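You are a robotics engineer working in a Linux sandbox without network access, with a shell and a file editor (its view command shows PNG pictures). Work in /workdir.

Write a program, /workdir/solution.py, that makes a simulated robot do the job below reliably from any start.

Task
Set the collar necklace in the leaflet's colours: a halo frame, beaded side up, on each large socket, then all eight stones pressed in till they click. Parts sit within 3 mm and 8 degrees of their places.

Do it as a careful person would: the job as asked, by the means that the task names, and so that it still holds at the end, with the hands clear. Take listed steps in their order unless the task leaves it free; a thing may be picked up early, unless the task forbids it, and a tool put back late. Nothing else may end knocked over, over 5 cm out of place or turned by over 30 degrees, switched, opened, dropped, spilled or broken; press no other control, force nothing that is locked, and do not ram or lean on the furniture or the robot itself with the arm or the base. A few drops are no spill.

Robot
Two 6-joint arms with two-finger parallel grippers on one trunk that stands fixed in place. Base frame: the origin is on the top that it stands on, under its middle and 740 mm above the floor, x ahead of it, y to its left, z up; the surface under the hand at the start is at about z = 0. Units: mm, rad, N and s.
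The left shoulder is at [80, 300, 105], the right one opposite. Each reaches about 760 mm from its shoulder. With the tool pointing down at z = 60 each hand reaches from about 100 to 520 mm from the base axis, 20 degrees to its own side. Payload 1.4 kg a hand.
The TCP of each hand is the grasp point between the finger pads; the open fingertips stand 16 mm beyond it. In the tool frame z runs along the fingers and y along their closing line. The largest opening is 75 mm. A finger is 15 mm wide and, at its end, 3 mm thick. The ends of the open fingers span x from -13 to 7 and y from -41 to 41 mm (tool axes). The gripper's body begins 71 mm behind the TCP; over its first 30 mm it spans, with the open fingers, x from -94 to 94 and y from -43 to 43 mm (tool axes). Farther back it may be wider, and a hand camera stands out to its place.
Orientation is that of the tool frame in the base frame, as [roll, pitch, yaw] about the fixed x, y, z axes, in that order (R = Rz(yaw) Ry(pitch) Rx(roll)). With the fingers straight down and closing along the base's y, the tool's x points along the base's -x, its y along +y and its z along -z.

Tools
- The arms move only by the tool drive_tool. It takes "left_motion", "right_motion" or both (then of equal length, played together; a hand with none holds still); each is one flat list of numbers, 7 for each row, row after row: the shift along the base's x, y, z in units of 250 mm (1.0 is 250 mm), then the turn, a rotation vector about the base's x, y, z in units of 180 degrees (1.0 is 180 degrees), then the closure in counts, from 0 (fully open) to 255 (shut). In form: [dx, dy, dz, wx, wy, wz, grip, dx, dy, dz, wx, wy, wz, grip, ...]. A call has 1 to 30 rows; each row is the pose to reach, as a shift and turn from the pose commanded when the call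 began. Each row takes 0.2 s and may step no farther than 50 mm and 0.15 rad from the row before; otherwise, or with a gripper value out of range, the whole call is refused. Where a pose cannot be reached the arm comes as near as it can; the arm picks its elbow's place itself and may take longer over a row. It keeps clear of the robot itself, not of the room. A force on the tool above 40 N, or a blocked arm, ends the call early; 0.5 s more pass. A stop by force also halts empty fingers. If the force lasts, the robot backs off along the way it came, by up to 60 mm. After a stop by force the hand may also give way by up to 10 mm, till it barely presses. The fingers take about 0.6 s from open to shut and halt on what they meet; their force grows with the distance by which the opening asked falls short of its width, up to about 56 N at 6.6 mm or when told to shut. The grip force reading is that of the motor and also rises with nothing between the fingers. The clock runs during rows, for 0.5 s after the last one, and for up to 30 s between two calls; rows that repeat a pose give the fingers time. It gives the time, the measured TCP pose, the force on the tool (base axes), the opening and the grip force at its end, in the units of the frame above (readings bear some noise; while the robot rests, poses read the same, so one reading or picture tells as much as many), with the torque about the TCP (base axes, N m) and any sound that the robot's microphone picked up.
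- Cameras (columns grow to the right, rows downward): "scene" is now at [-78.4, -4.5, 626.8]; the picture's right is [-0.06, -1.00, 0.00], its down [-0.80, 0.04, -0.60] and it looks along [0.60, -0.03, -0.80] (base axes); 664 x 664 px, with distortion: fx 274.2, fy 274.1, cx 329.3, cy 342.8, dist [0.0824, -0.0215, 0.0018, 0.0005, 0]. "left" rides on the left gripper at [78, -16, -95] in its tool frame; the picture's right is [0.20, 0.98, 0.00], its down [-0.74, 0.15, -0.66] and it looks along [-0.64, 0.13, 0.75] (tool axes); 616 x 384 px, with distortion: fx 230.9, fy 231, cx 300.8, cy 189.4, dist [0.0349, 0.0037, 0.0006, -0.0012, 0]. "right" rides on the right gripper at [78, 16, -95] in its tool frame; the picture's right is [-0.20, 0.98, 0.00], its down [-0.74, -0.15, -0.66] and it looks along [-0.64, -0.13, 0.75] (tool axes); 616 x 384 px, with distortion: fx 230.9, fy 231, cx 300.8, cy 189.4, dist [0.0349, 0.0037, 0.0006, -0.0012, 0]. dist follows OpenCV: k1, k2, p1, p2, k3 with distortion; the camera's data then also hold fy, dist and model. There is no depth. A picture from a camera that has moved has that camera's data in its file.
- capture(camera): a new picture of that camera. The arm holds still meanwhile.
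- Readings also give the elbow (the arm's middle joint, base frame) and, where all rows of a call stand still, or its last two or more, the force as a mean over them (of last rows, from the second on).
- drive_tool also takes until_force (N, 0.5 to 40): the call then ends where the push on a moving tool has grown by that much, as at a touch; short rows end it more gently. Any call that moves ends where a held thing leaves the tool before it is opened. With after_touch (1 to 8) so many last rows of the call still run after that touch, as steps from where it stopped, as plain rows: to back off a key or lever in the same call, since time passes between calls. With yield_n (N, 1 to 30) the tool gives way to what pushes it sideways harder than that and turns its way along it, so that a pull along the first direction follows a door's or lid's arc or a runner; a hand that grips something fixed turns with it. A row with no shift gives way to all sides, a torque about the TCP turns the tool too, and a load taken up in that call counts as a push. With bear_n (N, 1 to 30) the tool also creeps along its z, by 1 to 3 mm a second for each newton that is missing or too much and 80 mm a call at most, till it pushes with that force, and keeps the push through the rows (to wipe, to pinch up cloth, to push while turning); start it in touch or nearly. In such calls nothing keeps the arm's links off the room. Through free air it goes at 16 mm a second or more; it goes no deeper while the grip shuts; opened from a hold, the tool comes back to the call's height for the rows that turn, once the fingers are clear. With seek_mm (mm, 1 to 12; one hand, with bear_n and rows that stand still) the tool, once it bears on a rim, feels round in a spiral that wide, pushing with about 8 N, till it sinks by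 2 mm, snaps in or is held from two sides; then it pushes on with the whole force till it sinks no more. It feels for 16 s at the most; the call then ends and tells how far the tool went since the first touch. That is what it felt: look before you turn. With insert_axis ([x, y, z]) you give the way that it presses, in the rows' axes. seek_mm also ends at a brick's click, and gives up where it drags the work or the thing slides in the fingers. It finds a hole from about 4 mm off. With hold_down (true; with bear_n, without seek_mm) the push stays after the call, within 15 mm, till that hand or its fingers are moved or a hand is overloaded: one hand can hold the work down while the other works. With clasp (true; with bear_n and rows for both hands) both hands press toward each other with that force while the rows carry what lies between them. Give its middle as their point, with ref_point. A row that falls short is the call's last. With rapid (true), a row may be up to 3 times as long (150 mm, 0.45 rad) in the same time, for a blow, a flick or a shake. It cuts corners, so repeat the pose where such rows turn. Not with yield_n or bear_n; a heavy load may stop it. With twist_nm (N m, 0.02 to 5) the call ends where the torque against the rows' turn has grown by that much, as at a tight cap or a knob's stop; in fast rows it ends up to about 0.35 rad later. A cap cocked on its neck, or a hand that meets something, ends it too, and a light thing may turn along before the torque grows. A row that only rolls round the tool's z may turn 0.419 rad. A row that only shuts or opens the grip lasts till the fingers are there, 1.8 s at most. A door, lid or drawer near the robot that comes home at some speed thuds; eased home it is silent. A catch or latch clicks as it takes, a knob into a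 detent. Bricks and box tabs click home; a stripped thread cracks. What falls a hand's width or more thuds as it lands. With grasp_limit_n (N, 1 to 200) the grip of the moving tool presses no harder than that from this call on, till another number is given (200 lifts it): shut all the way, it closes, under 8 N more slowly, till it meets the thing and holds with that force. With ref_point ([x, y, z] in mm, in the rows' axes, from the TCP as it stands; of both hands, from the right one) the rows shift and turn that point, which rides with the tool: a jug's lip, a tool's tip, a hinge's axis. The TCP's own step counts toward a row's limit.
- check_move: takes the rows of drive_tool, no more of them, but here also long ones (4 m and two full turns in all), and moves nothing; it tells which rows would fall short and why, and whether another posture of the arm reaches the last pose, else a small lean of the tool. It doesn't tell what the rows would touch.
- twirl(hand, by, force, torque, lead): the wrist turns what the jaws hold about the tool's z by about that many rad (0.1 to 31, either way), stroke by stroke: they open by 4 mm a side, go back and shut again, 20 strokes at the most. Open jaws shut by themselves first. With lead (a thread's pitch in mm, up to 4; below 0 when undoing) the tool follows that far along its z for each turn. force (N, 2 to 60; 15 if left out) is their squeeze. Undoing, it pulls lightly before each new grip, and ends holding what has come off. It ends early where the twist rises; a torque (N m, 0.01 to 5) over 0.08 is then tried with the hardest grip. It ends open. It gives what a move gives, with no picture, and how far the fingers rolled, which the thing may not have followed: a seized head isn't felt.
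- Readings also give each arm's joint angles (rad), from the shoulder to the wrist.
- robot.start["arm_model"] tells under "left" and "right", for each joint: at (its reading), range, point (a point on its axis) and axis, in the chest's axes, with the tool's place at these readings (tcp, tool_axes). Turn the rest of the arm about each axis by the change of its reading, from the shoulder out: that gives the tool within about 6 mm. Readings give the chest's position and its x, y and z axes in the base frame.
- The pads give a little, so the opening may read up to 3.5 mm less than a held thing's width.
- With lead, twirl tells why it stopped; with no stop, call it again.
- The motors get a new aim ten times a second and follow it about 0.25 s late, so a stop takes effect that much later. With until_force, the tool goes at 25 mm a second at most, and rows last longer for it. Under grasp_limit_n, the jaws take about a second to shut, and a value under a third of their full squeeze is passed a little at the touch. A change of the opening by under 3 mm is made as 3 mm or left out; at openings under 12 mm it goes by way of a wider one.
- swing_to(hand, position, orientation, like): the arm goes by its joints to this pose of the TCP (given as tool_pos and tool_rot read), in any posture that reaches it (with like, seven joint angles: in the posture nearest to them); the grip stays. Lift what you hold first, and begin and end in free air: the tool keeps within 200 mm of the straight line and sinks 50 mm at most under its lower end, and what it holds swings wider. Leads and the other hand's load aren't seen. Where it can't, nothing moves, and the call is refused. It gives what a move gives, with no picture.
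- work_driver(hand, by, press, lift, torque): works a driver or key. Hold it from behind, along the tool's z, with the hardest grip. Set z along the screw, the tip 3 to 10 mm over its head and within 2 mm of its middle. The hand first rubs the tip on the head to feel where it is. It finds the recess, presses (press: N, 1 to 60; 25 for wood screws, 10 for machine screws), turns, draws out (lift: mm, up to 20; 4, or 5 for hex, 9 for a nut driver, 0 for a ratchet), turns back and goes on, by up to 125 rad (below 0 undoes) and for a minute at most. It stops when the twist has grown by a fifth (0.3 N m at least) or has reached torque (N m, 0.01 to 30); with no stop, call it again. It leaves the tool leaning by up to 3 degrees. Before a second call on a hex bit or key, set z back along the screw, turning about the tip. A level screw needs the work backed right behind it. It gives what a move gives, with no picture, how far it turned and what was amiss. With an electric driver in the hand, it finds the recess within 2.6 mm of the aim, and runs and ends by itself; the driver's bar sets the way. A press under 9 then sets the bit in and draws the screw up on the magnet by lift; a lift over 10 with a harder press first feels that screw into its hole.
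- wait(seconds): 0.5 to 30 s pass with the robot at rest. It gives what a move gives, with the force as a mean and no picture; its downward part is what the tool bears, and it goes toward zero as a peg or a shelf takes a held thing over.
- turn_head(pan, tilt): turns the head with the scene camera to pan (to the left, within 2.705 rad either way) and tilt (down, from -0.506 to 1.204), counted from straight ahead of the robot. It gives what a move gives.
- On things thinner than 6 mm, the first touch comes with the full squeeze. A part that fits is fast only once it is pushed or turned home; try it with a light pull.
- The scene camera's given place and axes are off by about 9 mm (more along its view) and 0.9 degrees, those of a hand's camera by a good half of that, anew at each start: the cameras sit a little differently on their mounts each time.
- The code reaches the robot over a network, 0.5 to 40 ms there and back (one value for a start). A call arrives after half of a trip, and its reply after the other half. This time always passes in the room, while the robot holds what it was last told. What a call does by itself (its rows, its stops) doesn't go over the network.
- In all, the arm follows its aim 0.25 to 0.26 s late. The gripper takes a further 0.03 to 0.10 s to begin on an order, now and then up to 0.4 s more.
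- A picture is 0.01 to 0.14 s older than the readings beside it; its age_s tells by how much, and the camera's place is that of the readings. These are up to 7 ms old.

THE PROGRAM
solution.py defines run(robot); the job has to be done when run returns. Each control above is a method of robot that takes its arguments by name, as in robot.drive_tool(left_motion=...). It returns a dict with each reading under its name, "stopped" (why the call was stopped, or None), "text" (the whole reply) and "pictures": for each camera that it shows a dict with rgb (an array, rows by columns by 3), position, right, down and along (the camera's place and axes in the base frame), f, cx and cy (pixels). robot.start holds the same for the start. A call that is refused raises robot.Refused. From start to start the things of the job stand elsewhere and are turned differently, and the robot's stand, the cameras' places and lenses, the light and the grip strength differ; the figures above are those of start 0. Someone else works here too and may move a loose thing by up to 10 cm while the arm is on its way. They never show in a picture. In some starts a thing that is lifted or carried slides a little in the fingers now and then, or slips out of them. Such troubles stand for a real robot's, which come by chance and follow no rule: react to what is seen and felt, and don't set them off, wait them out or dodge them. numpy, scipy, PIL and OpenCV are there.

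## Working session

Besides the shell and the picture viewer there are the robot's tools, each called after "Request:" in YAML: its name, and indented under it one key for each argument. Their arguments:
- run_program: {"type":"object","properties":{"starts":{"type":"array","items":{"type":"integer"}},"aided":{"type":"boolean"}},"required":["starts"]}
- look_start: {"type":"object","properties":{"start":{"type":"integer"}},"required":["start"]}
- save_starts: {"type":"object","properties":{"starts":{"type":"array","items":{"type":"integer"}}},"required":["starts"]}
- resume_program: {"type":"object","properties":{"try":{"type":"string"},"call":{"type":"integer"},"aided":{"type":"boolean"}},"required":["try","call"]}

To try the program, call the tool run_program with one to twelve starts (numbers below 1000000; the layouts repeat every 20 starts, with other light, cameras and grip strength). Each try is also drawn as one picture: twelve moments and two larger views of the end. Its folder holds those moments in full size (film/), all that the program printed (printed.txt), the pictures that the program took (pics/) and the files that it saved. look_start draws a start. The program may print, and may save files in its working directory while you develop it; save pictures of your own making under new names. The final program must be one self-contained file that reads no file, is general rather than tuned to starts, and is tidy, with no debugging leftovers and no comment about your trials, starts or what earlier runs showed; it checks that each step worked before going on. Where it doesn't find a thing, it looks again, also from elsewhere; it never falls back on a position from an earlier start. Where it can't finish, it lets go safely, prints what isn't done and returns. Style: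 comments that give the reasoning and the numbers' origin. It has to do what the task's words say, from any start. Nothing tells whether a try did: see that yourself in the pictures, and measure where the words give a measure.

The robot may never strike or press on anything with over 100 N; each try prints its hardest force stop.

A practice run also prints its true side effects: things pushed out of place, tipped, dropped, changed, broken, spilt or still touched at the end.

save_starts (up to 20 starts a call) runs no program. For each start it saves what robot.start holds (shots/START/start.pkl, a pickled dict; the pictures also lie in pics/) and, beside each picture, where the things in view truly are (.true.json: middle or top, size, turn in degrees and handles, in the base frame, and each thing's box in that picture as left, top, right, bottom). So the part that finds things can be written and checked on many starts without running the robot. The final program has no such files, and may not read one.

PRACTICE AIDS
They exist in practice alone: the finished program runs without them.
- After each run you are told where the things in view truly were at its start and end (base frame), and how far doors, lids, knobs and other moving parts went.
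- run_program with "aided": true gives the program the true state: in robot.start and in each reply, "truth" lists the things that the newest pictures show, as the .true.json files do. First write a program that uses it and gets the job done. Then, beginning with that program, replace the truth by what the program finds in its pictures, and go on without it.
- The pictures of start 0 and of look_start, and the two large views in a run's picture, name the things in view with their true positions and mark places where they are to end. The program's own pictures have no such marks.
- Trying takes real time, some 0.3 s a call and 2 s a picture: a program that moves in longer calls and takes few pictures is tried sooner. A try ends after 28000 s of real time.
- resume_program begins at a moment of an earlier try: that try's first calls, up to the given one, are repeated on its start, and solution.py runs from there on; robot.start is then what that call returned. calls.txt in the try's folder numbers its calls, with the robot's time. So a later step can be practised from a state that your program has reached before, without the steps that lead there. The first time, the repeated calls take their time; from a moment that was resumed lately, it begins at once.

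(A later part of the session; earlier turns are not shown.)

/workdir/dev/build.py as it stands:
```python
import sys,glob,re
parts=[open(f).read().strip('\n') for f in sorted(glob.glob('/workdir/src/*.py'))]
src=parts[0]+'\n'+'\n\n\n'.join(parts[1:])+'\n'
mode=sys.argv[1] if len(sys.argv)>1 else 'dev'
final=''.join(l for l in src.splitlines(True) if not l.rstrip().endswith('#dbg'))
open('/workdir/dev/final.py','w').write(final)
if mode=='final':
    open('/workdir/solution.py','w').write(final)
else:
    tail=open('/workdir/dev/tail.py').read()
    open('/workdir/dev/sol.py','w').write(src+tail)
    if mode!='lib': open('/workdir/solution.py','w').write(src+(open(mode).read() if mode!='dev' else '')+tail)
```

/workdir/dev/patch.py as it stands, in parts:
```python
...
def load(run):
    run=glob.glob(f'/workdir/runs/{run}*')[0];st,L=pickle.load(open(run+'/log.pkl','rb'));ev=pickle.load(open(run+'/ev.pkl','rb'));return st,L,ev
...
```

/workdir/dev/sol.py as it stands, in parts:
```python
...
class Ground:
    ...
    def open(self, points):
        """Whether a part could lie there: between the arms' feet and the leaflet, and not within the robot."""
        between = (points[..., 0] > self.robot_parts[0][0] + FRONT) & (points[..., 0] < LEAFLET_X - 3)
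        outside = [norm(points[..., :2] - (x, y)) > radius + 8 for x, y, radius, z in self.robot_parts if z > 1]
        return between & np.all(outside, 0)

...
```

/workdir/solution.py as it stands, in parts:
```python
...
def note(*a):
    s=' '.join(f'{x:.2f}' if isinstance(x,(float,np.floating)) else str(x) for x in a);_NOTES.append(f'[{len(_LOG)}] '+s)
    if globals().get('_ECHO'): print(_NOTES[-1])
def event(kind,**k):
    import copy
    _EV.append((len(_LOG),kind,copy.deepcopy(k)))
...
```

Request:
run_program:
  starts: [424,425]
  aided: true

```text
start 424: the program ran to its end; ended at 1429 s after 1036 calls; force stops 0; side effects: none; picture: runs/055_start424/film.png
truly, at the start (base frame, mm): gold halo frame middle [337.0, 33.0, 17.0], turned -90.0 degrees; black halo frame middle [337.0, 89.0, 17.0], turned -90.0 degrees; gold halo frame middle [337.0, -293.0, 17.0], turned -90.0 degrees; black halo frame middle [337.0, -237.0, 17.0], turned -90.0 degrees; gold halo frame middle [281.0, 89.0, 17.0], turned -90.0 degrees; teal snap stone middle [339.0, -172.0, 15.0], turned -166.0 degrees; pink snap stone middle [322.0, -32.0, 15.0], turned 76.0 degrees; purple snap stone middle [415.0, -295.0, 15.0], turned -45.0 degrees; pink snap stone middle [219.0, -132.0, 15.0], turned -125.0 degrees; teal snap stone middle [179.0, 154.0, 9.0], turned 71.0 degrees; white mini snap middle [212.0, -67.0, 14.0], turned -103.0 degrees; red mini snap middle [203.0, -210.0, 14.0], turned -33.0 degrees; white mini snap middle [428.0, 1.0, 14.0], turned -26.0 degrees; necklace project board middle [317.0, -102.0, 9.0], turned -90.0 degrees; collar necklace middle [313.0, -102.0, 11.0], turned -90.0 degrees; necklace leaflet middle [587.0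, -102.0, 133.0], turned -90.0 degrees
truly, at the end (base frame, mm): gold halo frame middle [337.0, 33.0, 17.0], turned -90.0 degrees; black halo frame middle [337.0, 89.0, 17.0], turned -90.0 degrees; gold halo frame middle [337.0, -293.0, 17.0], turned -90.0 degrees; black halo frame middle [337.0, -237.0, 17.0], turned -90.0 degrees; gold halo frame middle [281.0, 89.0, 17.0], turned -90.0 degrees; teal snap stone middle [339.0, -172.0, 15.0], turned -165.0 degrees; pink snap stone middle [246.0, -12.0, 15.0], turned 35.0 degrees; purple snap stone middle [415.0, -295.0, 15.0], turned -45.0 degrees; pink snap stone middle [328.0, -101.0, 15.0], turned -111.0 degrees; teal snap stone middle [179.0, 155.0, 9.0], turned 73.0 degrees; white mini snap middle [236.0, -63.0, 16.0], turned -104.0 degrees; red mini snap middle [203.0, -210.0, 14.0], turned -33.0 degrees; white mini snap middle [237.0, -139.0, 16.0], turned -92.0 degrees; collar necklace middle [314.0, -101.0, 11.0], turned -90.0 degrees; necklace project board middle [317.0, -102.0, 9.0], turned -90.0 degrees; necklace leaflet middle [587.0, -102.0, 133.0], turned -90.0 degrees
Setback: the white mini stone has moved at the touch.
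Setback: the white mini stone has moved at the touch.
Setback: the white mini stone isn't between the fingers.
Setback: the white mini stone isn't between the fingers.
Setback: the right hand meets something 2.4 mm over its aim.
Setback: the right hand meets something 2.3 mm over its aim.
Setback: the white mini stone isn't between the fingers.
Setback: the white mini stone isn't between the fingers.
Not done: the frame on socket 1, the frame on socket 2, the frame on socket 3, the frame on socket 4, the frame on socket 5, the stone in socket 1, the stone in socket 2, the stone in socket 3, the stone in socket 4, the stone in socket 5, the stone in socket 7.
calls 1036 real s 815 cpu 221

start 425: the program ran to its end; ended at 1367 s after 782 calls; force stops 0; side effects: none; picture: runs/055_start425/film.png
truly, at the start (base frame, mm): gold halo frame middle [387.0, 83.0, 17.0], turned -90.0 degrees; black halo frame middle [387.0, 139.0, 17.0], turned -90.0 degrees; gold halo frame middle [387.0, -243.0, 17.0], turned -90.0 degrees; black halo frame middle [387.0, -187.0, 17.0], turned -90.0 degrees; gold halo frame middle [331.0, 139.0, 17.0], turned -90.0 degrees; teal snap stone middle [454.0, 4.0, 15.0], turned 50.0 degrees; pink snap stone middle [475.0, -115.0, 15.0], turned 14.0 degrees; purple snap stone middle [474.0, -220.0, 15.0], turned -58.0 degrees; pink snap stone middle [279.0, -291.0, 15.0], turned 162.0 degrees; teal snap stone middle [300.0, -176.0, 15.0], turned 82.0 degrees; white mini snap middle [304.0, 227.0, 6.0], turned 170.0 degrees; red mini snap middle [126.0, -154.0, 6.0], turned 172.0 degrees; white mini snap middle [467.0, -260.0, 14.0], turned -12.0 degrees; necklace project board middle [367.0, -52.0, 9.0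], turned -90.0 degrees; collar necklace middle [363.0, -52.0, 11.0], turned -90.0 degrees; necklace leaflet middle [637.0, -52.0, 133.0], turned -90.0 degrees
truly, at the end (base frame, mm): gold halo frame middle [387.0, 83.0, 17.0], turned -90.0 degrees; black halo frame middle [387.0, 139.0, 17.0], turned -90.0 degrees; gold halo frame middle [387.0, -243.0, 17.0], turned -90.0 degrees; black halo frame middle [387.0, -187.0, 17.0], turned -90.0 degrees; gold halo frame middle [331.0, 139.0, 17.0], turned -90.0 degrees; teal snap stone middle [454.0, 4.0, 15.0], turned 50.0 degrees; pink snap stone middle [475.0, -115.0, 15.0], turned 14.0 degrees; purple snap stone middle [474.0, -220.0, 15.0], turned -57.0 degrees; pink snap stone middle [279.0, -291.0, 15.0], turned 162.0 degrees; teal snap stone middle [300.0, -176.0, 15.0], turned 82.0 degrees; white mini snap middle [286.0, -14.0, 16.0], turned 157.0 degrees; red mini snap middle [126.0, -154.0, 6.0], turned 172.0 degrees; white mini snap middle [287.0, -91.0, 16.0], turned 108.0 degrees; collar necklace middle [364.0, -52.0, 11.0], turned -90.0 degrees; necklace project board middle [367.0, -52.0, 9.0], turned -90.0 degrees
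Setback: the white mini stone isn't between the fingers.
Setback: the white mini stone isn't between the fingers.
Setback: the white mini stone isn't between the fingers.
Setback: the white mini stone isn't between the fingers.
Not done: the frame on socket 1, the frame on socket 2, the frame on socket 3, the frame on socket 4, the frame on socket 5, the stone in socket 1, the stone in socket 2, the stone in socket 3, the stone in socket 4, the stone in socket 5, the stone in socket 7.
calls 782 real s 767 cpu 211
```

```bash
cd /workdir && python3 dev/build.py final && python3 -m py_compile solution.py && python3 dev/lint.py | grep -v "unused \[\] set"; rm -rf /tmp/src_v056; cp -r src /tmp/src_v056; cp solution.py /tmp/solution_v056.py; grep -c "dbg\|note(\|event(" solution.py
```

```text
unused globals ['run']
undefined self top
2489 lines []
0
```

Request:
run_program:
  starts: [500,501,502,503,504,505,506,507,508,509,510,511]

```text
start 500: the program ran to its end; ended at 1164 s after 963 calls; force stops 0; side effects: none; picture: runs/056_start500/film.png
truly, at the start (base frame, mm): gold halo frame middle [337.0, 33.0, 17.0], turned -90.0 degrees; black halo frame middle [337.0, 89.0, 17.0], turned -90.0 degrees; gold halo frame middle [337.0, -293.0, 17.0], turned -90.0 degrees; black halo frame middle [337.0, -237.0, 17.0], turned -90.0 degrees; gold halo frame middle [281.0, 89.0, 17.0], turned -90.0 degrees; teal snap stone middle [409.0, -133.0, 16.0], turned -156.0 degrees; pink snap stone middle [391.0, -40.0, 15.0], turned 39.0 degrees; purple snap stone middle [384.0, -179.0, 15.0], turned 153.0 degrees; pink snap stone middle [190.0, -72.0, 15.0], turned 140.0 degrees; teal snap stone middle [229.0, -8.0, 15.0], turned 28.0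 degrees; white mini snap middle [260.0, 146.0, 18.0], turned 140.0 degrees; red mini snap middle [203.0, -115.0, 14.0], turned 99.0 degrees; white mini snap middle [395.0, 11.0, 14.0], turned 92.0 degrees; necklace project board middle [317.0, -102.0, 9.0], turned -90.0 degrees; collar necklace middle [313.0, -102.0, 11.0], turned -90.0 degrees; necklace leaflet middle [587.0, -102.0, 133.0], turned -90.0 degrees
truly, at the end (base frame, mm): gold halo frame middle [265.0, -100.0, 12.0], turned 0.0 degrees; black halo frame middle [273.0, -62.0, 12.0], turned -30.0 degrees; gold halo frame middle [300.0, -167.0, 12.0], turned -143.0 degrees; black halo frame middle [274.0, -138.0, 12.0], turned -87.0 degrees; gold halo frame middle [298.0, -33.0, 12.0], turned -90.0 degrees; teal snap stone middle [299.0, -167.0, 17.0], turned 31.0 degrees; pink snap stone middle [273.0, -62.0, 17.0], turned 105.0 degrees; purple snap stone middle [265.0, -100.0, 17.0], turned 144.0 degrees; pink snap stone middle [274.0, -137.0, 17.0], turned 147.0 degrees; teal snap stone middle [298.0, -32.0, 17.0], turned 49.0 degrees; white mini snap middle [236.0, -62.0, 16.0], turned 150.0 degrees; red mini snap middle [230.0, -100.0, 16.0], turned 88.0 degrees; white mini snap middle [236.0, -138.0, 16.0], turned 175.0 degrees; collar necklace middle [313.0, -99.0, 11.0], turned -89.0 degrees; necklace project board middle [317.0, -102.0, 9.0], turned -90.0 degrees; necklace leaflet middle [587.0, -102.0, 133.0], turned -90.0 degrees
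Setback: the right hand stays 3.6 mm off its aim.
All five frames are laid and all eight stones have clicked.

start 501: the program ran to its end; ended at 1092 s after 847 calls; force stops 0; side effects: none; picture: runs/056_start501/film.png
truly, at the start (base frame, mm): gold halo frame middle [387.0, 83.0, 17.0], turned -90.0 degrees; black halo frame middle [387.0, 139.0, 17.0], turned -90.0 degrees; gold halo frame middle [387.0, -243.0, 17.0], turned -90.0 degrees; black halo frame middle [387.0, -187.0, 17.0], turned -90.0 degrees; gold halo frame middle [331.0, 139.0, 17.0], turned -90.0 degrees; teal snap stone middle [341.0, -258.0, 15.0], turned -102.0 degrees; pink snap stone middle [490.0, 120.0, 15.0], turned -14.0 degrees; purple snap stone middle [389.0, -128.0, 15.0], turned 19.0 degrees; pink snap stone middle [311.0, -39.0, 16.0], turned -102.0 degrees; teal snap stone middle [265.0, -58.0, 15.0], turned 146.0 degrees; white mini snap middle [246.0, -94.0, 14.0], turned -162.0 degrees; red mini snap middle [261.0, -176.0, 14.0], turned 161.0 degrees; white mini snap middle [478.0, -145.0, 14.0], turned -103.0 degrees; necklace project board middle [367.0, -52.0, 9.0], turned -90.0 degrees; collar necklace middle [363.0, -52.0, 11.0], turned -90.0 degrees; necklace leaflet middle [637.0, -52.0, 133.0], turned -90.0 degrees
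truly, at the end (base frame, mm): gold halo frame middle [313.0, -52.0, 12.0], turned -4.0 degrees; black halo frame middle [323.0, -14.0, 12.0], turned -23.0 degrees; gold halo frame middle [348.0, -118.0, 12.0], turned -144.0 degrees; black halo frame middle [324.0, -89.0, 12.0], turned -87.0 degrees; gold halo frame middle [348.0, 16.0, 12.0], turned -89.0 degrees; teal snap stone middle [348.0, -118.0, 17.0], turned -162.0 degrees; pink snap stone middle [322.0, -14.0, 17.0], turned 16.0 degrees; purple snap stone middle [314.0, -51.0, 17.0], turned 19.0 degrees; pink snap stone middle [323.0, -89.0, 17.0], turned 125.0 degrees; teal snap stone middle [347.0, 16.0, 17.0], turned 81.0 degrees; white mini snap middle [285.0, -13.0, 16.0], turned 173.0 degrees; red mini snap middle [279.0, -52.0, 16.0], turned -134.0 degrees; white mini snap middle [285.0, -90.0, 16.0], turned 176.0 degrees; collar necklace middle [362.0, -51.0, 11.0], turned -89.0 degrees; necklace project board middle [367.0, -52.0, 9.0], turned -90.0 degrees
All five frames are laid and all eight stones have clicked.

start 502: the program ran to its end; ended at 1331 s after 1196 calls; force stops 0; side effects: none; picture: runs/056_start502/film.png
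truly, at the start (base frame, mm): gold halo frame middle [287.0, 133.0, 17.0], turned -90.0 degrees; black halo frame middle [287.0, 189.0, 17.0], turned -90.0 degrees; gold halo frame middle [287.0, -193.0, 17.0], turned -90.0 degrees; black halo frame middle [287.0, -137.0, 17.0], turned -90.0 degrees; gold halo frame middle [231.0, 189.0, 17.0], turned -90.0 degrees; teal snap stone middle [391.0, -93.0, 15.0], turned -39.0 degrees; pink snap stone middle [328.0, -92.0, 15.0], turned -178.0 degrees; purple snap stone middle [289.0, -72.0, 15.0], turned 30.0 degrees; pink snap stone middle [182.0, 11.0, 16.0], turned -69.0 degrees; teal snap stone middle [195.0, -169.0, 15.0], turned -51.0 degrees; white mini snap middle [126.0, -114.0, 18.0], turned 113.0 degrees; red mini snap middle [218.0, -30.0, 16.0], turned 88.0 degrees; white mini snap middle [407.0, -13.0, 18.0], turned -42.0 degrees; necklace leaflet middle [537.0, -2.0, 133.0], turned -90.0 degrees; necklace project board middle [267.0, -2.0, 9.0], turned -90.0 degrees; collar necklace middle [263.0, -2.0, 11.0], turned -90.0 degrees
truly, at the end (base frame, mm): gold halo frame middle [214.0, -1.0, 12.0], turned -93.0 degrees; black halo frame middle [222.0, 36.0, 12.0], turned -128.0 degrees; gold halo frame middle [249.0, -68.0, 12.0], turned -58.0 degrees; black halo frame middle [223.0, -39.0, 12.0], turned -88.0 degrees; gold halo frame middle [246.0, 66.0, 12.0], turned -112.0 degrees; teal snap stone middle [247.0, 66.0, 17.0], turned -124.0 degrees; pink snap stone middle [224.0, -39.0, 17.0], turned -177.0 degrees; purple snap stone middle [214.0, -2.0, 17.0], turned 47.0 degrees; pink snap stone middle [222.0, 36.0, 17.0], turned 43.0 degrees; teal snap stone middle [250.0, -68.0, 17.0],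 turned -86.0 degrees; white mini snap middle [186.0, -41.0, 16.0], turned 129.0 degrees; red mini snap middle [179.0, -3.0, 16.0], turned 88.0 degrees; white mini snap middle [184.0, 36.0, 16.0], turned 179.0 degrees; collar necklace middle [263.0, -1.0, 11.0], turned -89.0 degrees; necklace project board middle [267.0, -2.0, 9.0], turned -90.0 degrees; necklace leaflet middle [537.0, -2.0, 133.0], turned -90.0 degrees
Setback: the teal large stone isn't where it was.
All five frames are laid and all eight stones have clicked.

start 503: the program ran to its end; ended at 1637 s after 1522 calls; force stops 0; side effects: none; picture: runs/056_start503/film.png
truly, at the start (base frame, mm): gold halo frame middle [287.0, 33.0, 17.0], turned -90.0 degrees; black halo frame middle [287.0, 89.0, 17.0], turned -90.0 degrees; gold halo frame middle [287.0, -293.0, 17.0], turned -90.0 degrees; black halo frame middle [287.0, -237.0, 17.0], turned -90.0 degrees; gold halo frame middle [231.0, 89.0, 17.0], turned -90.0 degrees; teal snap stone middle [400.0, -59.0, 15.0], turned -174.0 degrees; pink snap stone middle [401.0, -200.0, 15.0], turned 58.0 degrees; purple snap stone middle [265.0, -57.0, 15.0], turned 34.0 degrees; pink snap stone middle [155.0, -215.0, 15.0], turned -61.0 degrees; teal snap stone middle [222.0, 129.0, 15.0], turned -106.0 degrees; white mini snap middle [156.0, -136.0, 14.0], turned 113.0 degrees; red mini snap middle [205.0, -317.0, 14.0], turned 45.0 degrees; white mini snap middle [350.0, -59.0, 14.0], turned 22.0 degrees; necklace leaflet middle [537.0, -102.0, 133.0], turned -90.0 degrees; necklace project board middle [267.0, -102.0, 9.0], turned -90.0 degrees; collar necklace middle [263.0, -102.0, 11.0], turned -90.0 degrees
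truly, at the end (base frame, mm): gold halo frame middle [212.0, -103.0, 12.0], turned -91.0 degrees; black halo frame middle [221.0, -65.0, 12.0], turned -90.0 degrees; gold halo frame middle [247.0, -169.0, 12.0], turned -116.0 degrees; black halo frame middle [222.0, -140.0, 12.0], turned -65.0 degrees; gold halo frame middle [246.0, -35.0, 12.0], turned -93.0 degrees; teal snap stone middle [248.0, -169.0, 17.0], turned 71.0 degrees; pink snap stone middle [221.0, -65.0, 17.0], turned -69.0 degrees; purple snap stone middle [213.0, -102.0, 17.0], turned 24.0 degrees; pink snap stone middle [222.0, -140.0, 17.0], turned -20.0 degrees; teal snap stone middle [246.0, -35.0, 17.0], turned -111.0 degrees; white mini snap middle [185.0, -141.0, 16.0], turned 104.0 degrees; red mini snap middle [178.0, -103.0, 16.0], turned 39.0 degrees; white mini snap middle [184.0, -64.0, 16.0], turned 25.0 degrees; collar necklace middle [261.0, -102.0, 11.0], turned -89.0 degrees; necklace project board middle [267.0, -102.0, 9.0], turned -90.0 degrees; necklace leaflet middle [537.0, -102.0, 133.0], turned -90.0 degrees
Setback: the white mini stone doesn't click into socket 6.
Setback: the white mini stone isn't where it was.
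All five frames are laid and all eight stones have clicked.

start 504: the program ran to its end; ended at 1593 s after 1252 calls; force stops 0; side effects: none; picture: runs/056_start504/film.png
truly, at the start (base frame, mm): gold halo frame middle [337.0, 33.0, 17.0], turned -90.0 degrees; black halo frame middle [337.0, 89.0, 17.0], turned -90.0 degrees; gold halo frame middle [337.0, -293.0, 17.0], turned -90.0 degrees; black halo frame middle [337.0, -237.0, 17.0], turned -90.0 degrees; gold halo frame middle [281.0, 89.0, 17.0], turned -90.0 degrees; teal snap stone middle [339.0, -172.0, 15.0], turned -166.0 degrees; pink snap stone middle [322.0, -32.0, 15.0], turned 76.0 degrees; purple snap stone middle [415.0, -295.0, 15.0], turned -45.0 degrees; pink snap stone middle [219.0, -132.0, 15.0], turned -125.0 degrees; teal snap stone middle [179.0, 154.0, 9.0], turned 71.0 degrees; white mini snap middle [212.0, -67.0, 14.0], turned -103.0 degrees; red mini snap middle [203.0, -210.0, 14.0], turned -33.0 degrees; white mini snap middle [428.0, 1.0, 14.0], turned -26.0 degrees; necklace project board middle [317.0, -102.0, 9.0], turned -90.0 degrees; collar necklace middle [313.0, -102.0, 11.0], turned -90.0 degrees; necklace leaflet middle [587.0, -102.0, 133.0], turned -90.0 degrees
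truly, at the end (base frame, mm): gold halo frame middle [265.0, -102.0, 12.0], turned -1.0 degrees; black halo frame middle [274.0, -64.0, 12.0], turned -28.0 degrees; gold halo frame middle [300.0, -169.0, 12.0], turned -136.0 degrees; black halo frame middle [275.0, -140.0, 12.0], turned -88.0 degrees; gold halo frame middle [298.0, -34.0, 12.0], turned -96.0 degrees; teal snap stone middle [300.0, -169.0, 17.0], turned 101.0 degrees; pink snap stone middle [274.0, -64.0, 17.0], turned 107.0 degrees; purple snap stone middle [265.0, -102.0, 17.0], turned -94.0 degrees; pink snap stone middle [274.0, -139.0, 17.0], turned -116.0 degrees; teal snap stone middle [299.0, -34.0, 17.0], turned 131.0 degrees; white mini snap middle [237.0, -140.0, 16.0], turned -77.0 degrees; red mini snap middle [230.0, -102.0, 16.0], turned 44.0 degrees; white mini snap middle [236.0, -64.0, 16.0], turned 66.0 degrees; collar necklace middle [314.0, -101.0, 11.0], turned -90.0 degrees; necklace project board middle [317.0, -102.0, 9.0], turned -90.0 degrees; necklace leaflet middle [587.0, -102.0, 133.0], turned -90.0 degrees
Setback: the red mini stone isn't where it was.
All five frames are laid and all eight stones have clicked.

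start 505: the program ran to its end; ended at 1720 s after 1319 calls; force stops 0; side effects: none; picture: runs/056_start505/film.png
truly, at the start (base frame, mm): gold halo frame middle [387.0, 83.0, 17.0], turned -90.0 degrees; black halo frame middle [387.0, 139.0, 17.0], turned -90.0 degrees; gold halo frame middle [387.0, -243.0, 17.0], turned -90.0 degrees; black halo frame middle [387.0, -187.0, 17.0], turned -90.0 degrees; gold halo frame middle [331.0, 139.0, 17.0], turned -90.0 degrees; teal snap stone middle [454.0, 4.0, 15.0], turned 50.0 degrees; pink snap stone middle [475.0, -115.0, 15.0], turned 14.0 degrees; purple snap stone middle [474.0, -220.0, 15.0], turned -58.0 degrees; pink snap stone middle [279.0, -291.0, 15.0], turned 162.0 degrees; teal snap stone middle [300.0, -176.0, 15.0], turned 82.0 degrees; white mini snap middle [304.0, 227.0, 6.0], turned 170.0 degrees; red mini snap middle [126.0, -154.0, 6.0], turned 172.0 degrees; white mini snap middle [467.0, -260.0, 14.0], turned -12.0 degrees; necklace project board middle [367.0, -52.0, 9.0], turned -90.0 degrees; collar necklace middle [363.0, -52.0, 11.0], turned -90.0 degrees; necklace leaflet middle [637.0, -52.0, 133.0], turned -90.0 degrees
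truly, at the end (base frame, mm): gold halo frame middle [312.0, -50.0, 12.0], turned -65.0 degrees; black halo frame middle [322.0, -13.0, 12.0], turned -129.0 degrees; gold halo frame middle [346.0, -118.0, 12.0], turned -64.0 degrees; black halo frame middle [321.0, -89.0, 12.0], turned -50.0 degrees; gold halo frame middle [347.0, 16.0, 12.0], turned -93.0 degrees; teal snap stone middle [347.0, 16.0, 17.0], turned 49.0 degrees; pink snap stone middle [322.0, -13.0, 17.0], turned -56.0 degrees; purple snap stone middle [312.0, -51.0, 17.0], turned -104.0 degrees; pink snap stone middle [321.0, -88.0, 17.0], turned 146.0 degrees; teal snap stone middle [346.0, -118.0, 17.0], turned 83.0 degrees; white mini snap middle [284.0, -12.0, 16.0], turned 150.0 degrees; red mini snap middle [277.0, -50.0, 16.0], turned -63.0 degrees; white mini snap middle [284.0, -89.0, 16.0], turned -96.0 degrees; collar necklace middle [361.0, -51.0, 11.0], turned -90.0 degrees; necklace project board middle [367.0, -52.0, 9.0], turned -90.0 degrees
Setback: the right hand finds no free way.
Setback: the right hand meets something 2.6 mm over its aim.
Setback: the right hand stays 3.8 mm off its aim.
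All five frames are laid and all eight stones have clicked.

start 506: the program ran to its end; ended at 1358 s after 1020 calls; force stops 0; side effects: none; picture: runs/056_start506/film.png
truly, at the start (base frame, mm): gold halo frame middle [387.0, 133.0, 17.0], turned -90.0 degrees; black halo frame middle [387.0, 189.0, 17.0], turned -90.0 degrees; gold halo frame middle [387.0, -193.0, 17.0], turned -90.0 degrees; black halo frame middle [387.0, -137.0, 17.0], turned -90.0 degrees; gold halo frame middle [331.0, 189.0, 17.0], turned -90.0 degrees; teal snap stone middle [477.0, 86.0, 15.0], turned -89.0 degrees; pink snap stone middle [349.0, -26.0, 15.0], turned -104.0 degrees; purple snap stone middle [441.0, -148.0, 15.0], turned 18.0 degrees; pink snap stone middle [248.0, -199.0, 15.0], turned -156.0 degrees; teal snap stone middle [227.0, 125.0, 19.0], turned 165.0 degrees; white mini snap middle [312.0, 286.0, 6.0], turned 4.0 degrees; red mini snap middle [151.0, -140.0, 6.0], turned 165.0 degrees; white mini snap middle [440.0, 52.0, 14.0], turned -29.0 degrees; necklace project board middle [367.0, -2.0, 9.0], turned -90.0 degrees; collar necklace middle [363.0, -2.0, 11.0], turned -90.0 degrees; necklace leaflet middle [637.0, -2.0, 133.0], turned -90.0 degrees
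truly, at the end (base frame, mm): gold halo frame middle [316.0, -4.0, 12.0], turned -90.0 degrees; black halo frame middle [324.0, 34.0, 12.0], turned -24.0 degrees; gold halo frame middle [351.0, -70.0, 12.0], turned -69.0 degrees; black halo frame middle [325.0, -42.0, 12.0], turned -86.0 degrees; gold halo frame middle [349.0, 64.0, 12.0], turned -92.0 degrees; teal snap stone middle [351.0, -70.0, 17.0], turned -54.0 degrees; pink snap stone middle [324.0, 34.0, 17.0], turned -101.0 degrees; purple snap stone middle [315.0, -4.0, 17.0], turned 1.0 degrees; pink snap stone middle [325.0, -41.0, 17.0], turned -156.0 degrees; teal snap stone middle [348.0, 64.0, 17.0], turned 166.0 degrees; white mini snap middle [286.0, 34.0, 16.0], turned 35.0 degrees; red mini snap middle [280.0, -4.0, 16.0], turned -175.0 degrees; white mini snap middle [287.0, -43.0, 16.0], turned -25.0 degrees; collar necklace middle [364.0, -3.0, 11.0], turned -89.0 degrees; necklace project board middle [367.0, -2.0, 9.0], turned -90.0 degrees
Setback: the gold frame doesn't lie on socket 5.
All five frames are laid and all eight stones have clicked.

start 507: the program ran to its end; ended at 1221 s after 1013 calls; force stops 0; side effects: none; picture: runs/056_start507/film.png
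truly, at the start (base frame, mm): gold halo frame middle [337.0, 133.0, 17.0], turned -90.0 degrees; black halo frame middle [337.0, 189.0, 17.0], turned -90.0 degrees; gold halo frame middle [337.0, -193.0, 17.0], turned -90.0 degrees; black halo frame middle [337.0, -137.0, 17.0], turned -90.0 degrees; gold halo frame middle [281.0, 189.0, 17.0], turned -90.0 degrees; teal snap stone middle [444.0, 22.0, 15.0], turned 51.0 degrees; pink snap stone middle [431.0, 117.0, 15.0], turned 57.0 degrees; purple snap stone middle [348.0, -65.0, 17.0], turned 49.0 degrees; pink snap stone middle [249.0, -68.0, 15.0], turned 131.0 degrees; teal snap stone middle [187.0, -17.0, 15.0], turned 64.0 degrees; white mini snap middle [189.0, 195.0, 14.0], turned 14.0 degrees; red mini snap middle [175.0, -68.0, 18.0], turned -178.0 degrees; white mini snap middle [415.0, -205.0, 14.0], turned -136.0 degrees; necklace project board middle [317.0, -2.0, 9.0], turned -90.0 degrees; collar necklace middle [313.0, -2.0, 11.0], turned -90.0 degrees; necklace leaflet middle [587.0, -2.0, 133.0], turned -90.0 degrees
truly, at the end (base frame, mm): gold halo frame middle [261.0, -1.0, 12.0], turned -91.0 degrees; black halo frame middle [270.0, 36.0, 12.0], turned -91.0 degrees; gold halo frame middle [295.0, -68.0, 12.0], turned -84.0 degrees; black halo frame middle [270.0, -39.0, 12.0], turned -86.0 degrees; gold halo frame middle [296.0, 66.0, 12.0], turned -94.0 degrees; teal snap stone middle [295.0, 66.0, 17.0], turned 96.0 degrees; pink snap stone middle [270.0, 36.0, 17.0], turned 102.0 degrees; purple snap stone middle [261.0, -1.0, 17.0], turned 54.0 degrees; pink snap stone middle [270.0, -39.0, 17.0], turned 156.0 degrees; teal snap stone middle [295.0, -69.0, 17.0], turned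 50.0 degrees; white mini snap middle [232.0, 37.0, 16.0], turned -1.0 degrees; red mini snap middle [226.0, -1.0, 16.0], turned 146.0 degrees; white mini snap middle [232.0, -40.0, 16.0], turned 155.0 degrees; collar necklace middle [310.0, -1.0, 11.0], turned -90.0 degrees; necklace project board middle [317.0, -2.0, 9.0], turned -90.0 degrees
Setback: the pink large stone isn't where it was.
All five frames are laid and all eight stones have clicked.

start 508: the program ran to its end; ended at 1288 s after 951 calls; force stops 0; side effects: none; picture: runs/056_start508/film.png
truly, at the start (base frame, mm): gold halo frame middle [387.0, 83.0, 17.0], turned -90.0 degrees; black halo frame middle [387.0, 139.0, 17.0], turned -90.0 degrees; gold halo frame middle [387.0, -243.0, 17.0], turned -90.0 degrees; black halo frame middle [387.0, -187.0, 17.0], turned -90.0 degrees; gold halo frame middle [331.0, 139.0, 17.0], turned -90.0 degrees; teal snap stone middle [484.0, -79.0, 15.0], turned 160.0 degrees; pink snap stone middle [507.0, -15.0, 19.0], turned -84.0 degrees; purple snap stone middle [466.0, -194.0, 15.0], turned 176.0 degrees; pink snap stone middle [299.0, -338.0, 7.0], turned 133.0 degrees; teal snap stone middle [290.0, 225.0, 7.0], turned -177.0 degrees; white mini snap middle [175.0, -225.0, 6.0], turned 37.0 degrees; red mini snap middle [263.0, -77.0, 14.0], turned 79.0 degrees; white mini snap middle [460.0, 114.0, 14.0], turned -161.0 degrees; necklace project board middle [367.0, -52.0, 9.0], turned -90.0 degrees; collar necklace middle [363.0, -52.0, 11.0], turned -90.0 degrees; necklace leaflet middle [654.0, -53.0, 133.0], turned -90.0 degrees
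truly, at the end (base frame, mm): gold halo frame middle [310.0, -53.0, 12.0], turned 1.0 degrees; black halo frame middle [319.0, -15.0, 12.0], turned -35.0 degrees; gold halo frame middle [344.0, -120.0, 12.0], turned -145.0 degrees; black halo frame middle [320.0, -91.0, 12.0], turned -85.0 degrees; gold halo frame middle [343.0, 15.0, 12.0], turned -89.0 degrees; teal snap stone middle [345.0, -120.0, 17.0], turned 125.0 degrees; pink snap stone middle [319.0, -15.0, 17.0], turned -60.0 degrees; purple snap stone middle [310.0, -53.0, 17.0], turned 124.0 degrees; pink snap stone middle [319.0, -90.0, 17.0], turned 98.0 degrees; teal snap stone middle [344.0, 15.0, 17.0], turned 168.0 degrees; white mini snap middle [282.0, -91.0, 16.0], turned 53.0 degrees; red mini snap middle [275.0, -53.0, 16.0], turned 68.0 degrees; white mini snap middle [281.0, -15.0, 16.0], turned -107.0 degrees; collar necklace middle [359.0, -52.0, 11.0], turned -90.0 degrees; necklace project board middle [367.0, -52.0, 9.0], turned -90.0 degrees
Setback: the right hand has no room at socket 2.
Setback: the purple large stone isn't where it was.
Setback: the purple large stone has moved at the touch.
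All five frames are laid and all eight stones have clicked.

start 509: the program ran to its end; ended at 1038 s after 849 calls; force stops 0; side effects: none; picture: runs/056_start509/film.png
truly, at the start (base frame, mm): gold halo frame middle [387.0, -17.0, 17.0], turned -90.0 degrees; black halo frame middle [387.0, 39.0, 17.0], turned -90.0 degrees; gold halo frame middle [387.0, -343.0, 17.0], turned -90.0 degrees; black halo frame middle [387.0, -287.0, 17.0], turned -90.0 degrees; gold halo frame middle [331.0, 39.0, 17.0], turned -90.0 degrees; teal snap stone middle [472.0, -185.0, 15.0], turned 169.0 degrees; pink snap stone middle [375.0, -186.0, 15.0], turned 63.0 degrees; purple snap stone middle [450.0, -327.0, 15.0], turned -153.0 degrees; pink snap stone middle [240.0, -157.0, 15.0], turned -1.0 degrees; teal snap stone middle [248.0, -59.0, 15.0], turned -152.0 degrees; white mini snap middle [245.0, -20.0, 14.0], turned -88.0 degrees; red mini snap middle [199.0, -285.0, 6.0], turned 140.0 degrees; white mini snap middle [361.0, -124.0, 14.0], turned 92.0 degrees; necklace project board middle [367.0, -152.0, 9.0], turned -90.0 degrees; collar necklace middle [363.0, -152.0, 11.0], turned -90.0 degrees; necklace leaflet middle [637.0, -152.0, 133.0], turned -90.0 degrees
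truly, at the end (base frame, mm): gold halo frame middle [314.0, -152.0, 12.0], turned -8.0 degrees; black halo frame middle [323.0, -115.0, 12.0], turned 7.0 degrees; gold halo frame middle [348.0, -219.0, 12.0], turned -146.0 degrees; black halo frame middle [322.0, -190.0, 12.0], turned -81.0 degrees; gold halo frame middle [348.0, -85.0, 12.0], turned -34.0 degrees; teal snap stone middle [347.0, -220.0, 17.0], turned 83.0 degrees; pink snap stone middle [322.0, -190.0, 17.0], turned 72.0 degrees; purple snap stone middle [314.0, -152.0, 17.0], turned 161.0 degrees; pink snap stone middle [323.0, -115.0, 17.0], turned -6.0 degrees; teal snap stone middle [348.0, -85.0, 17.0], turned -137.0 degrees; white mini snap middle [285.0, -114.0, 16.0], turned -62.0 degrees; red mini snap middle [279.0, -152.0, 16.0], turned -159.0 degrees; white mini snap middle [285.0, -191.0, 16.0], turned 113.0 degrees; collar necklace middle [362.0, -153.0, 11.0], turned -90.0 degrees; necklace project board middle [367.0, -152.0, 9.0], turned -90.0 degrees; necklace leaflet middle [637.0, -152.0, 133.0], turned -90.0 degrees
Setback: the red mini stone has moved at the touch.
All five frames are laid and all eight stones have clicked.

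start 510: the program ran to its end; ended at 1270 s after 1000 calls; force stops 0; side effects: none; picture: runs/056_start510/film.png
truly, at the start (base frame, mm): gold halo frame middle [337.0, 33.0, 17.0], turned -90.0 degrees; black halo frame middle [337.0, 89.0, 17.0], turned -90.0 degrees; gold halo frame middle [337.0, -293.0, 17.0], turned -90.0 degrees; black halo frame middle [337.0, -237.0, 17.0], turned -90.0 degrees; gold halo frame middle [281.0, 89.0, 17.0], turned -90.0 degrees; teal snap stone middle [444.0, -59.0, 15.0], turned 40.0 degrees; pink snap stone middle [325.0, -102.0, 15.0], turned -31.0 degrees; purple snap stone middle [400.0, -58.0, 15.0], turned 57.0 degrees; pink snap stone middle [174.0, -109.0, 19.0], turned 69.0 degrees; teal snap stone middle [257.0, -31.0, 15.0], turned -136.0 degrees; white mini snap middle [182.0, 135.0, 13.0], turned -87.0 degrees; red mini snap middle [258.0, -319.0, 14.0], turned 78.0 degrees; white mini snap middle [289.0, -156.0, 14.0], turned -150.0 degrees; necklace project board middle [317.0, -102.0, 9.0], turned -90.0 degrees; collar necklace middle [313.0, -102.0, 11.0], turned -90.0 degrees; necklace leaflet middle [587.0, -102.0, 133.0], turned -90.0 degrees
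truly, at the end (base frame, mm): gold halo frame middle [266.0, -98.0, 12.0], turned -8.0 degrees; black halo frame middle [275.0, -60.0, 12.0], turned -92.0 degrees; gold halo frame middle [300.0, -165.0, 12.0], turned -131.0 degrees; black halo frame middle [275.0, -134.0, 12.0], turned -91.0 degrees; gold halo frame middle [299.0, -30.0, 12.0], turned -98.0 degrees; teal snap stone middle [300.0, -164.0, 17.0], turned -46.0 degrees; pink snap stone middle [274.0, -60.0, 17.0], turned -36.0 degrees; purple snap stone middle [266.0, -97.0, 17.0], turned 67.0 degrees; pink snap stone middle [275.0, -135.0, 17.0], turned 55.0 degrees; teal snap stone middle [299.0, -30.0, 17.0], turned -122.0 degrees; white mini snap middle [237.0, -59.0, 16.0], turned -85.0 degrees; red mini snap middle [231.0, -98.0, 16.0], turned 83.0 degrees; white mini snap middle [237.0, -136.0, 16.0], turned 63.0 degrees; collar necklace middle [314.0, -97.0, 11.0], turned -89.0 degrees; necklace project board middle [317.0, -102.0, 9.0], turned -90.0 degrees; necklace leaflet middle [587.0, -102.0, 133.0], turned -90.0 degrees
Setback: the teal large stone has moved at the touch.
All five frames are laid and all eight stones have clicked.

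start 511: the program ran to its end; ended at 1002 s after 709 calls; force stops 0; side effects: none; picture: runs/056_start511/film.png
truly, at the start (base frame, mm): gold halo frame middle [387.0, 283.0, 17.0], turned -90.0 degrees; black halo frame middle [387.0, 339.0, 17.0], turned -90.0 degrees; gold halo frame middle [387.0, -43.0, 17.0], turned -90.0 degrees; black halo frame middle [387.0, 13.0, 17.0], turned -90.0 degrees; gold halo frame middle [331.0, 339.0, 17.0], turned -90.0 degrees; teal snap stone middle [493.0, 219.0, 15.0], turned -40.0 degrees; pink snap stone middle [375.0, 218.0, 15.0], turned -155.0 degrees; purple snap stone middle [478.0, 101.0, 15.0], turned 53.0 degrees; pink snap stone middle [282.0, -82.0, 15.0], turned 38.0 degrees; teal snap stone middle [131.0, 33.0, 7.0], turned 148.0 degrees; white mini snap middle [244.0, 136.0, 14.0], turned 132.0 degrees; red mini snap middle [195.0, -10.0, 6.0], turned -8.0 degrees; white mini snap middle [479.0, 154.0, 14.0], turned 54.0 degrees; necklace project board middle [367.0, 148.0, 9.0], turned -90.0 degrees; collar necklace middle [363.0, 148.0, 11.0], turned -90.0 degrees; necklace leaflet middle [637.0, 148.0, 133.0], turned -90.0 degrees
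truly, at the end (base frame, mm): gold halo frame middle [313.0, 147.0, 12.0], turned -95.0 degrees; black halo frame middle [323.0, 185.0, 12.0], turned -34.0 degrees; gold halo frame middle [347.0, 79.0, 12.0], turned -161.0 degrees; black halo frame middle [322.0, 109.0, 12.0], turned -171.0 degrees; gold halo frame middle [348.0, 213.0, 12.0], turned -86.0 degrees; teal snap stone middle [296.0, 51.0, 14.0], turned 120.0 degrees; pink snap stone middle [377.0, 147.0, 15.0], turned -170.0 degrees; pink snap stone middle [282.0, -82.0, 15.0], turned 38.0 degrees; teal snap stone middle [131.0, 33.0, 7.0], turned 148.0 degrees; white mini snap middle [254.0, 47.0, 13.0], turned -174.0 degrees; red mini snap middle [195.0, -10.0, 6.0], turned -8.0 degrees; white mini snap middle [479.0, 154.0, 14.0], turned 54.0 degrees; collar necklace middle [362.0, 147.0, 11.0], turned -90.0 degrees; necklace project board middle [367.0, 148.0, 9.0], turned -90.0 degrees; necklace leaflet middle [637.0, 148.0, 133.0], turned -90.0 degrees
 mm short of its goal; something holds it.
Setback: the left hand ends 19 mm short of its goal; something holds it.
Setback: the left hand ends 18 mm short of its goal; something holds it.
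Setback: the left hand ends 19 mm short of its goal; something holds it.
Setback: the left hand ends 19 mm short of its goal; something holds it.
Setback: the left hand ends 19 mm short of its goal; something holds it.
Setback: the left hand ends 20 mm short of its goal; something holds it.
Setback: the left hand ends 18 mm short of its goal; something holds it.
Setback: the left hand ends 19 mm short of its goal; something holds it.
Setback: the left hand ends 19 mm short of its goal; something holds it.
Setback: the left hand ends 18 mm short of its goal; something holds it.
Setback: the left hand ends 19 mm short of its goal; something holds it.
Setback: the left hand ends 19 mm short of its goal; something holds it.
Setback: the left hand ends 20 mm short of its goal; something holds it.
Setback: the left hand ends 20 mm short of its goal; something holds it.
Setback: the left hand ends 19 mm short of its goal; something holds it.
Setback: the left hand ends 18 mm short of its goal; something holds it.
Setback: the left hand ends 19 mm short of its goal; something holds it.
Setback: the left hand ends 21 mm short of its goal; something holds it.
Setback: the left hand ends 19 mm short of its goal; something holds it.
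Setback: the left hand ends 19 mm short of its goal; something holds it.
Setback: the left hand ends 21 mm short of its goal; something holds it.
Setback: the left hand ends 20 mm short of its goal; something holds it.
Setback: the left hand ends 19 mm short of its goal; something holds it.
Setback: the left hand ends 19 mm short of its goal; something holds it.
Setback: the left hand ends 20 mm short of its goal; something holds it.
Setback: the left hand ends 19 mm short of its goal; something holds it.
Setback: the left hand ends 18 mm short of its goal; something holds it.
Setback: the left hand ends 19 mm short of its goal; something holds it.
Setback: the left hand ends 19 mm short of its goal; something holds it.
Setback: the left hand ends 19 mm short of its goal; something holds it.
Setback: the left hand ends 21 mm short of its goal; something holds it.
Not done: the stone in socket 1, the stone in socket 2, the stone in socket 3, the stone in socket 4, the stone in socket 5, the stone in socket 6, the stone in socket 7, the stone in socket 8.
```

```bash
cd /workdir; uniq -c runs/056_start511/printed.txt | head -20; ls runs/056_start511/pics | tail -12; wc -l runs/056_start511/calls.txt; sed -n '1,3p' runs/056_start511/calls.txt | cut -c1-300
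```

```text
      1 Setback: the teal large stone has moved at the touch.
      1 Setback: the left hand meets something 8.6 mm over its aim.
      1 Setback: the left hand stays 6.9 mm off its aim.
      1 Setback: the left hand ends 15 mm short of its goal; something holds it.
      1 Setback: the left hand ends 20 mm short of its goal; something holds it.
      5 Setback: the left hand ends 19 mm short of its goal; something holds it.
      1 Setback: the left hand ends 18 mm short of its goal; something holds it.
      2 Setback: the left hand ends 19 mm short of its goal; something holds it.
      1 Setback: the left hand ends 18 mm short of its goal; something holds it.
      1 Setback: the left hand ends 19 mm short of its goal; something holds it.
      1 Setback: the left hand ends 18 mm short of its goal; something holds it.
      3 Setback: the left hand ends 19 mm short of its goal; something holds it.
      1 Setback: the left hand ends 20 mm short of its goal; something holds it.
      1 Setback: the left hand ends 18 mm short of its goal; something holds it.
      2 Setback: the left hand ends 19 mm short of its goal; something holds it.
      1 Setback: the left hand ends 18 mm short of its goal; something holds it.
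      2 Setback: the left hand ends 19 mm short of its goal; something holds it.
      2 Setback: the left hand ends 20 mm short of its goal; something holds it.
      1 Setback: the left hand ends 19 mm short of its goal; something holds it.
      1 Setback: the left hand ends 18 mm short of its goal; something holds it.
641_left.json
641_left.png
645_left.json
645_left.png
648_left.json
648_left.png
654_left.json
654_left.png
656_left.json
656_left.png
665_left.json
665_left.png
709 runs/056_start511/calls.txt
1 0.1 s check_move
2 3.5 s drive_tool
3 3.5 s check_move
```

View /workdir/runs/056_start511/film.png

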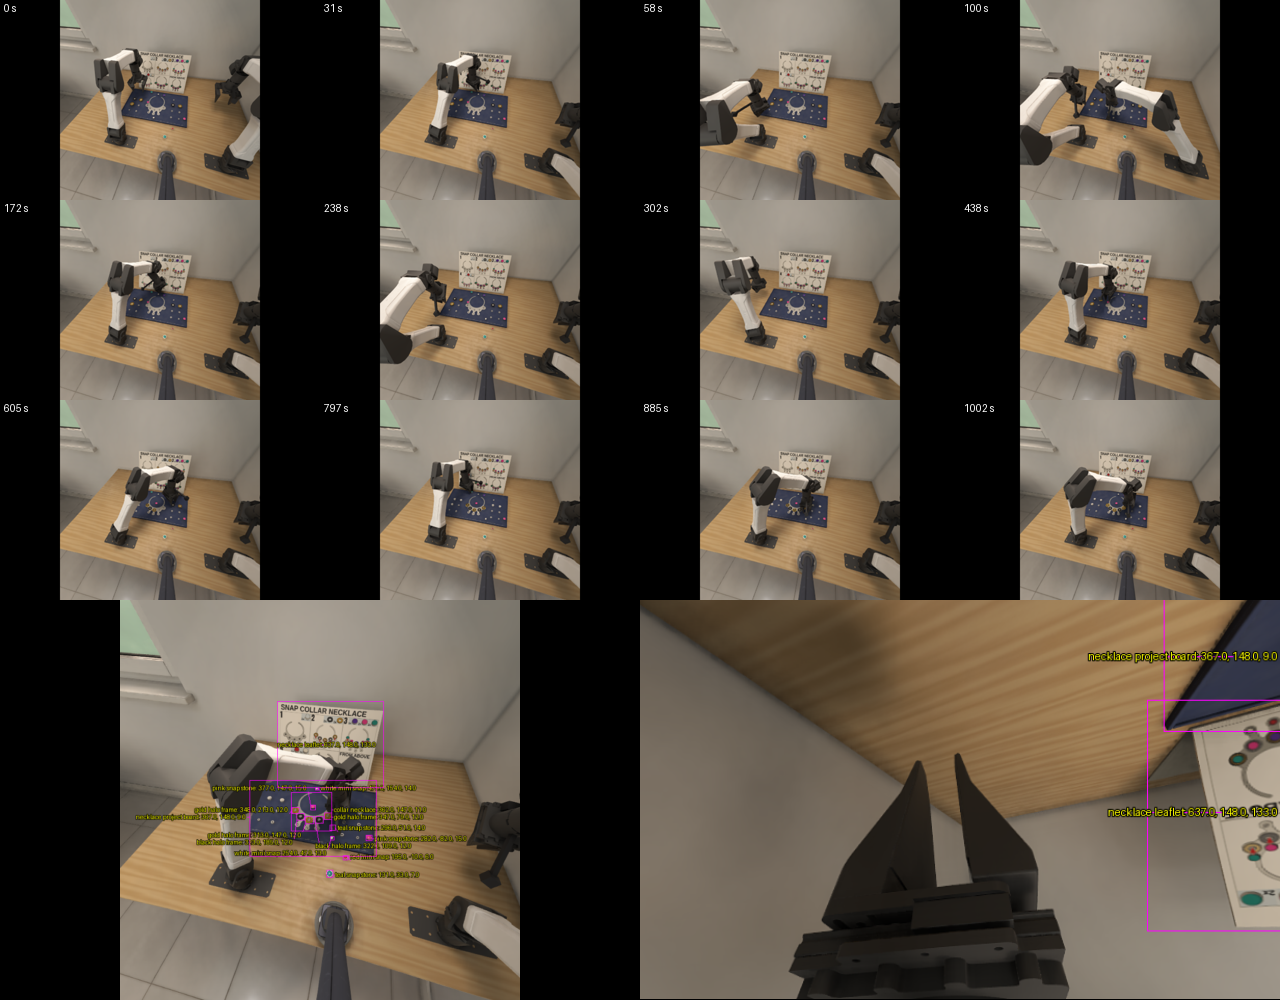

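```bash
cd /workdir && sed -n '600,680p' runs/056_start511/calls.txt | cut -c1-200 | awk '{printf "%s | ", $0} END{print ""}'; python3 - <<'EOF'
import cv2,glob,numpy as np,json
fs=sorted(glob.glob('runs/056_start511/pics/*_left.png'))[-9:]
ims=[]
for f in fs:
    im=cv2.imread(f);cv2.putText(im,f[-12:-4],(5,20),0,.7,(0,255,255),2);ims.append(im)
    j=json.load(open(f[:-3]+'json'));print(f[-12:],j.get('position'),j.get('along'))
cv2.imwrite('/tmp/a.png',np.vstack([np.hstack(ims[i:i+3]) for i in (0,3,6)]))
EOF
```

```text
600 843.4 s drive_tool | 601 843.5 s capture | 602 844.8 s drive_tool | 603 845.8 s drive_tool | 604 846.7 s drive_tool | 605 847.6 s drive_tool | 606 848.5 s drive_tool | 607 848.5 s capture | 608 850.1 s drive_tool | 609 850.1 s capture | 610 851.5 s drive_tool | 611 852.9 s drive_tool | 612 854.2 s drive_tool | 613 855.3 s drive_tool | 614 856.5 s drive_tool | 615 858.2 s drive_tool | 616 860.8 s drive_tool | 617 862.1 s drive_tool | 618 862.2 s capture | 619 863.5 s drive_tool | 620 864.9 s drive_tool | 621 866.2 s drive_tool | 622 867.5 s drive_tool | 623 868.6 s drive_tool | 624 870.4 s drive_tool | 625 871.5 s drive_tool | 626 872.9 s drive_tool | 627 873.8 s drive_tool | 628 875.1 s drive_tool | 629 876.9 s drive_tool | 630 879.0 s drive_tool | 631 880.1 s drive_tool | 632 881.9 s drive_tool | 633 883.0 s drive_tool | 634 884.9 s drive_tool | 635 886.0 s drive_tool | 636 887.8 s drive_tool | 637 888.9 s drive_tool | 638 890.8 s drive_tool | 639 891.9 s drive_tool | 640 893.7 s drive_tool | 641 894.8 s drive_tool | 642 896.6 s drive_tool | 643 897.8 s drive_tool | 644 899.6 s drive_tool | 645 900.7 s drive_tool | 646 902.6 s drive_tool | 647 903.7 s drive_tool | 648 905.6 s drive_tool | 649 906.7 s drive_tool | 650 908.6 s drive_tool | 651 909.7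 s drive_tool | 652 911.6 s drive_tool | 653 912.7 s drive_tool | 654 914.7 s drive_tool | 655 915.8 s drive_tool | 656 917.8 s drive_tool | 657 918.9 s drive_tool | 658 920.8 s drive_tool | 659 922.0 s drive_tool | 660 924.1 s drive_tool | 661 925.2 s drive_tool | 662 927.3 s drive_tool | 663 928.4 s drive_tool | 664 930.5 s drive_tool | 665 931.6 s drive_tool | 666 933.6 s drive_tool | 667 934.8 s drive_tool | 668 936.9 s drive_tool | 669 938.0 s drive_tool | 670 940.1 s drive_tool | 671 941.2 s drive_tool | 672 943.4 s drive_tool | 673 944.5 s drive_tool | 674 946.9 s drive_tool | 675 948.0 s drive_tool | 676 950.2 s drive_tool | 677 951.3 s drive_tool | 678 953.5 s drive_tool | 679 954.7 s drive_tool | 680 956.7 s drive_tool | 
633_left.png [480.1, 134.6, 121.1] [0.1268, 0.668, -0.7333]
636_left.png [479.9, 134.1, 121.1] [0.1271, 0.6679, -0.7333]
639_left.png [480.1, 134.1, 121.4] [0.1278, 0.6678, -0.7333]
641_left.png [479.6, 134.4, 146.3] [0.1282, 0.6674, -0.7336]
645_left.png [285.7, 211.9, 139.4] [0.6975, -0.0601, -0.714]
648_left.png [265.1, 218.2, 136.5] [0.6983, -0.0523, -0.7138]
654_left.png [265.9, 215.7, 125.7] [0.702, -0.0522, -0.7103]
656_left.png [266.1, 215.4, 123.4] [0.6959, -0.051, -0.7164]
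665_left.png [213.3, 34.7, 132.3] [0.6879, 0.0853, -0.7208]
```

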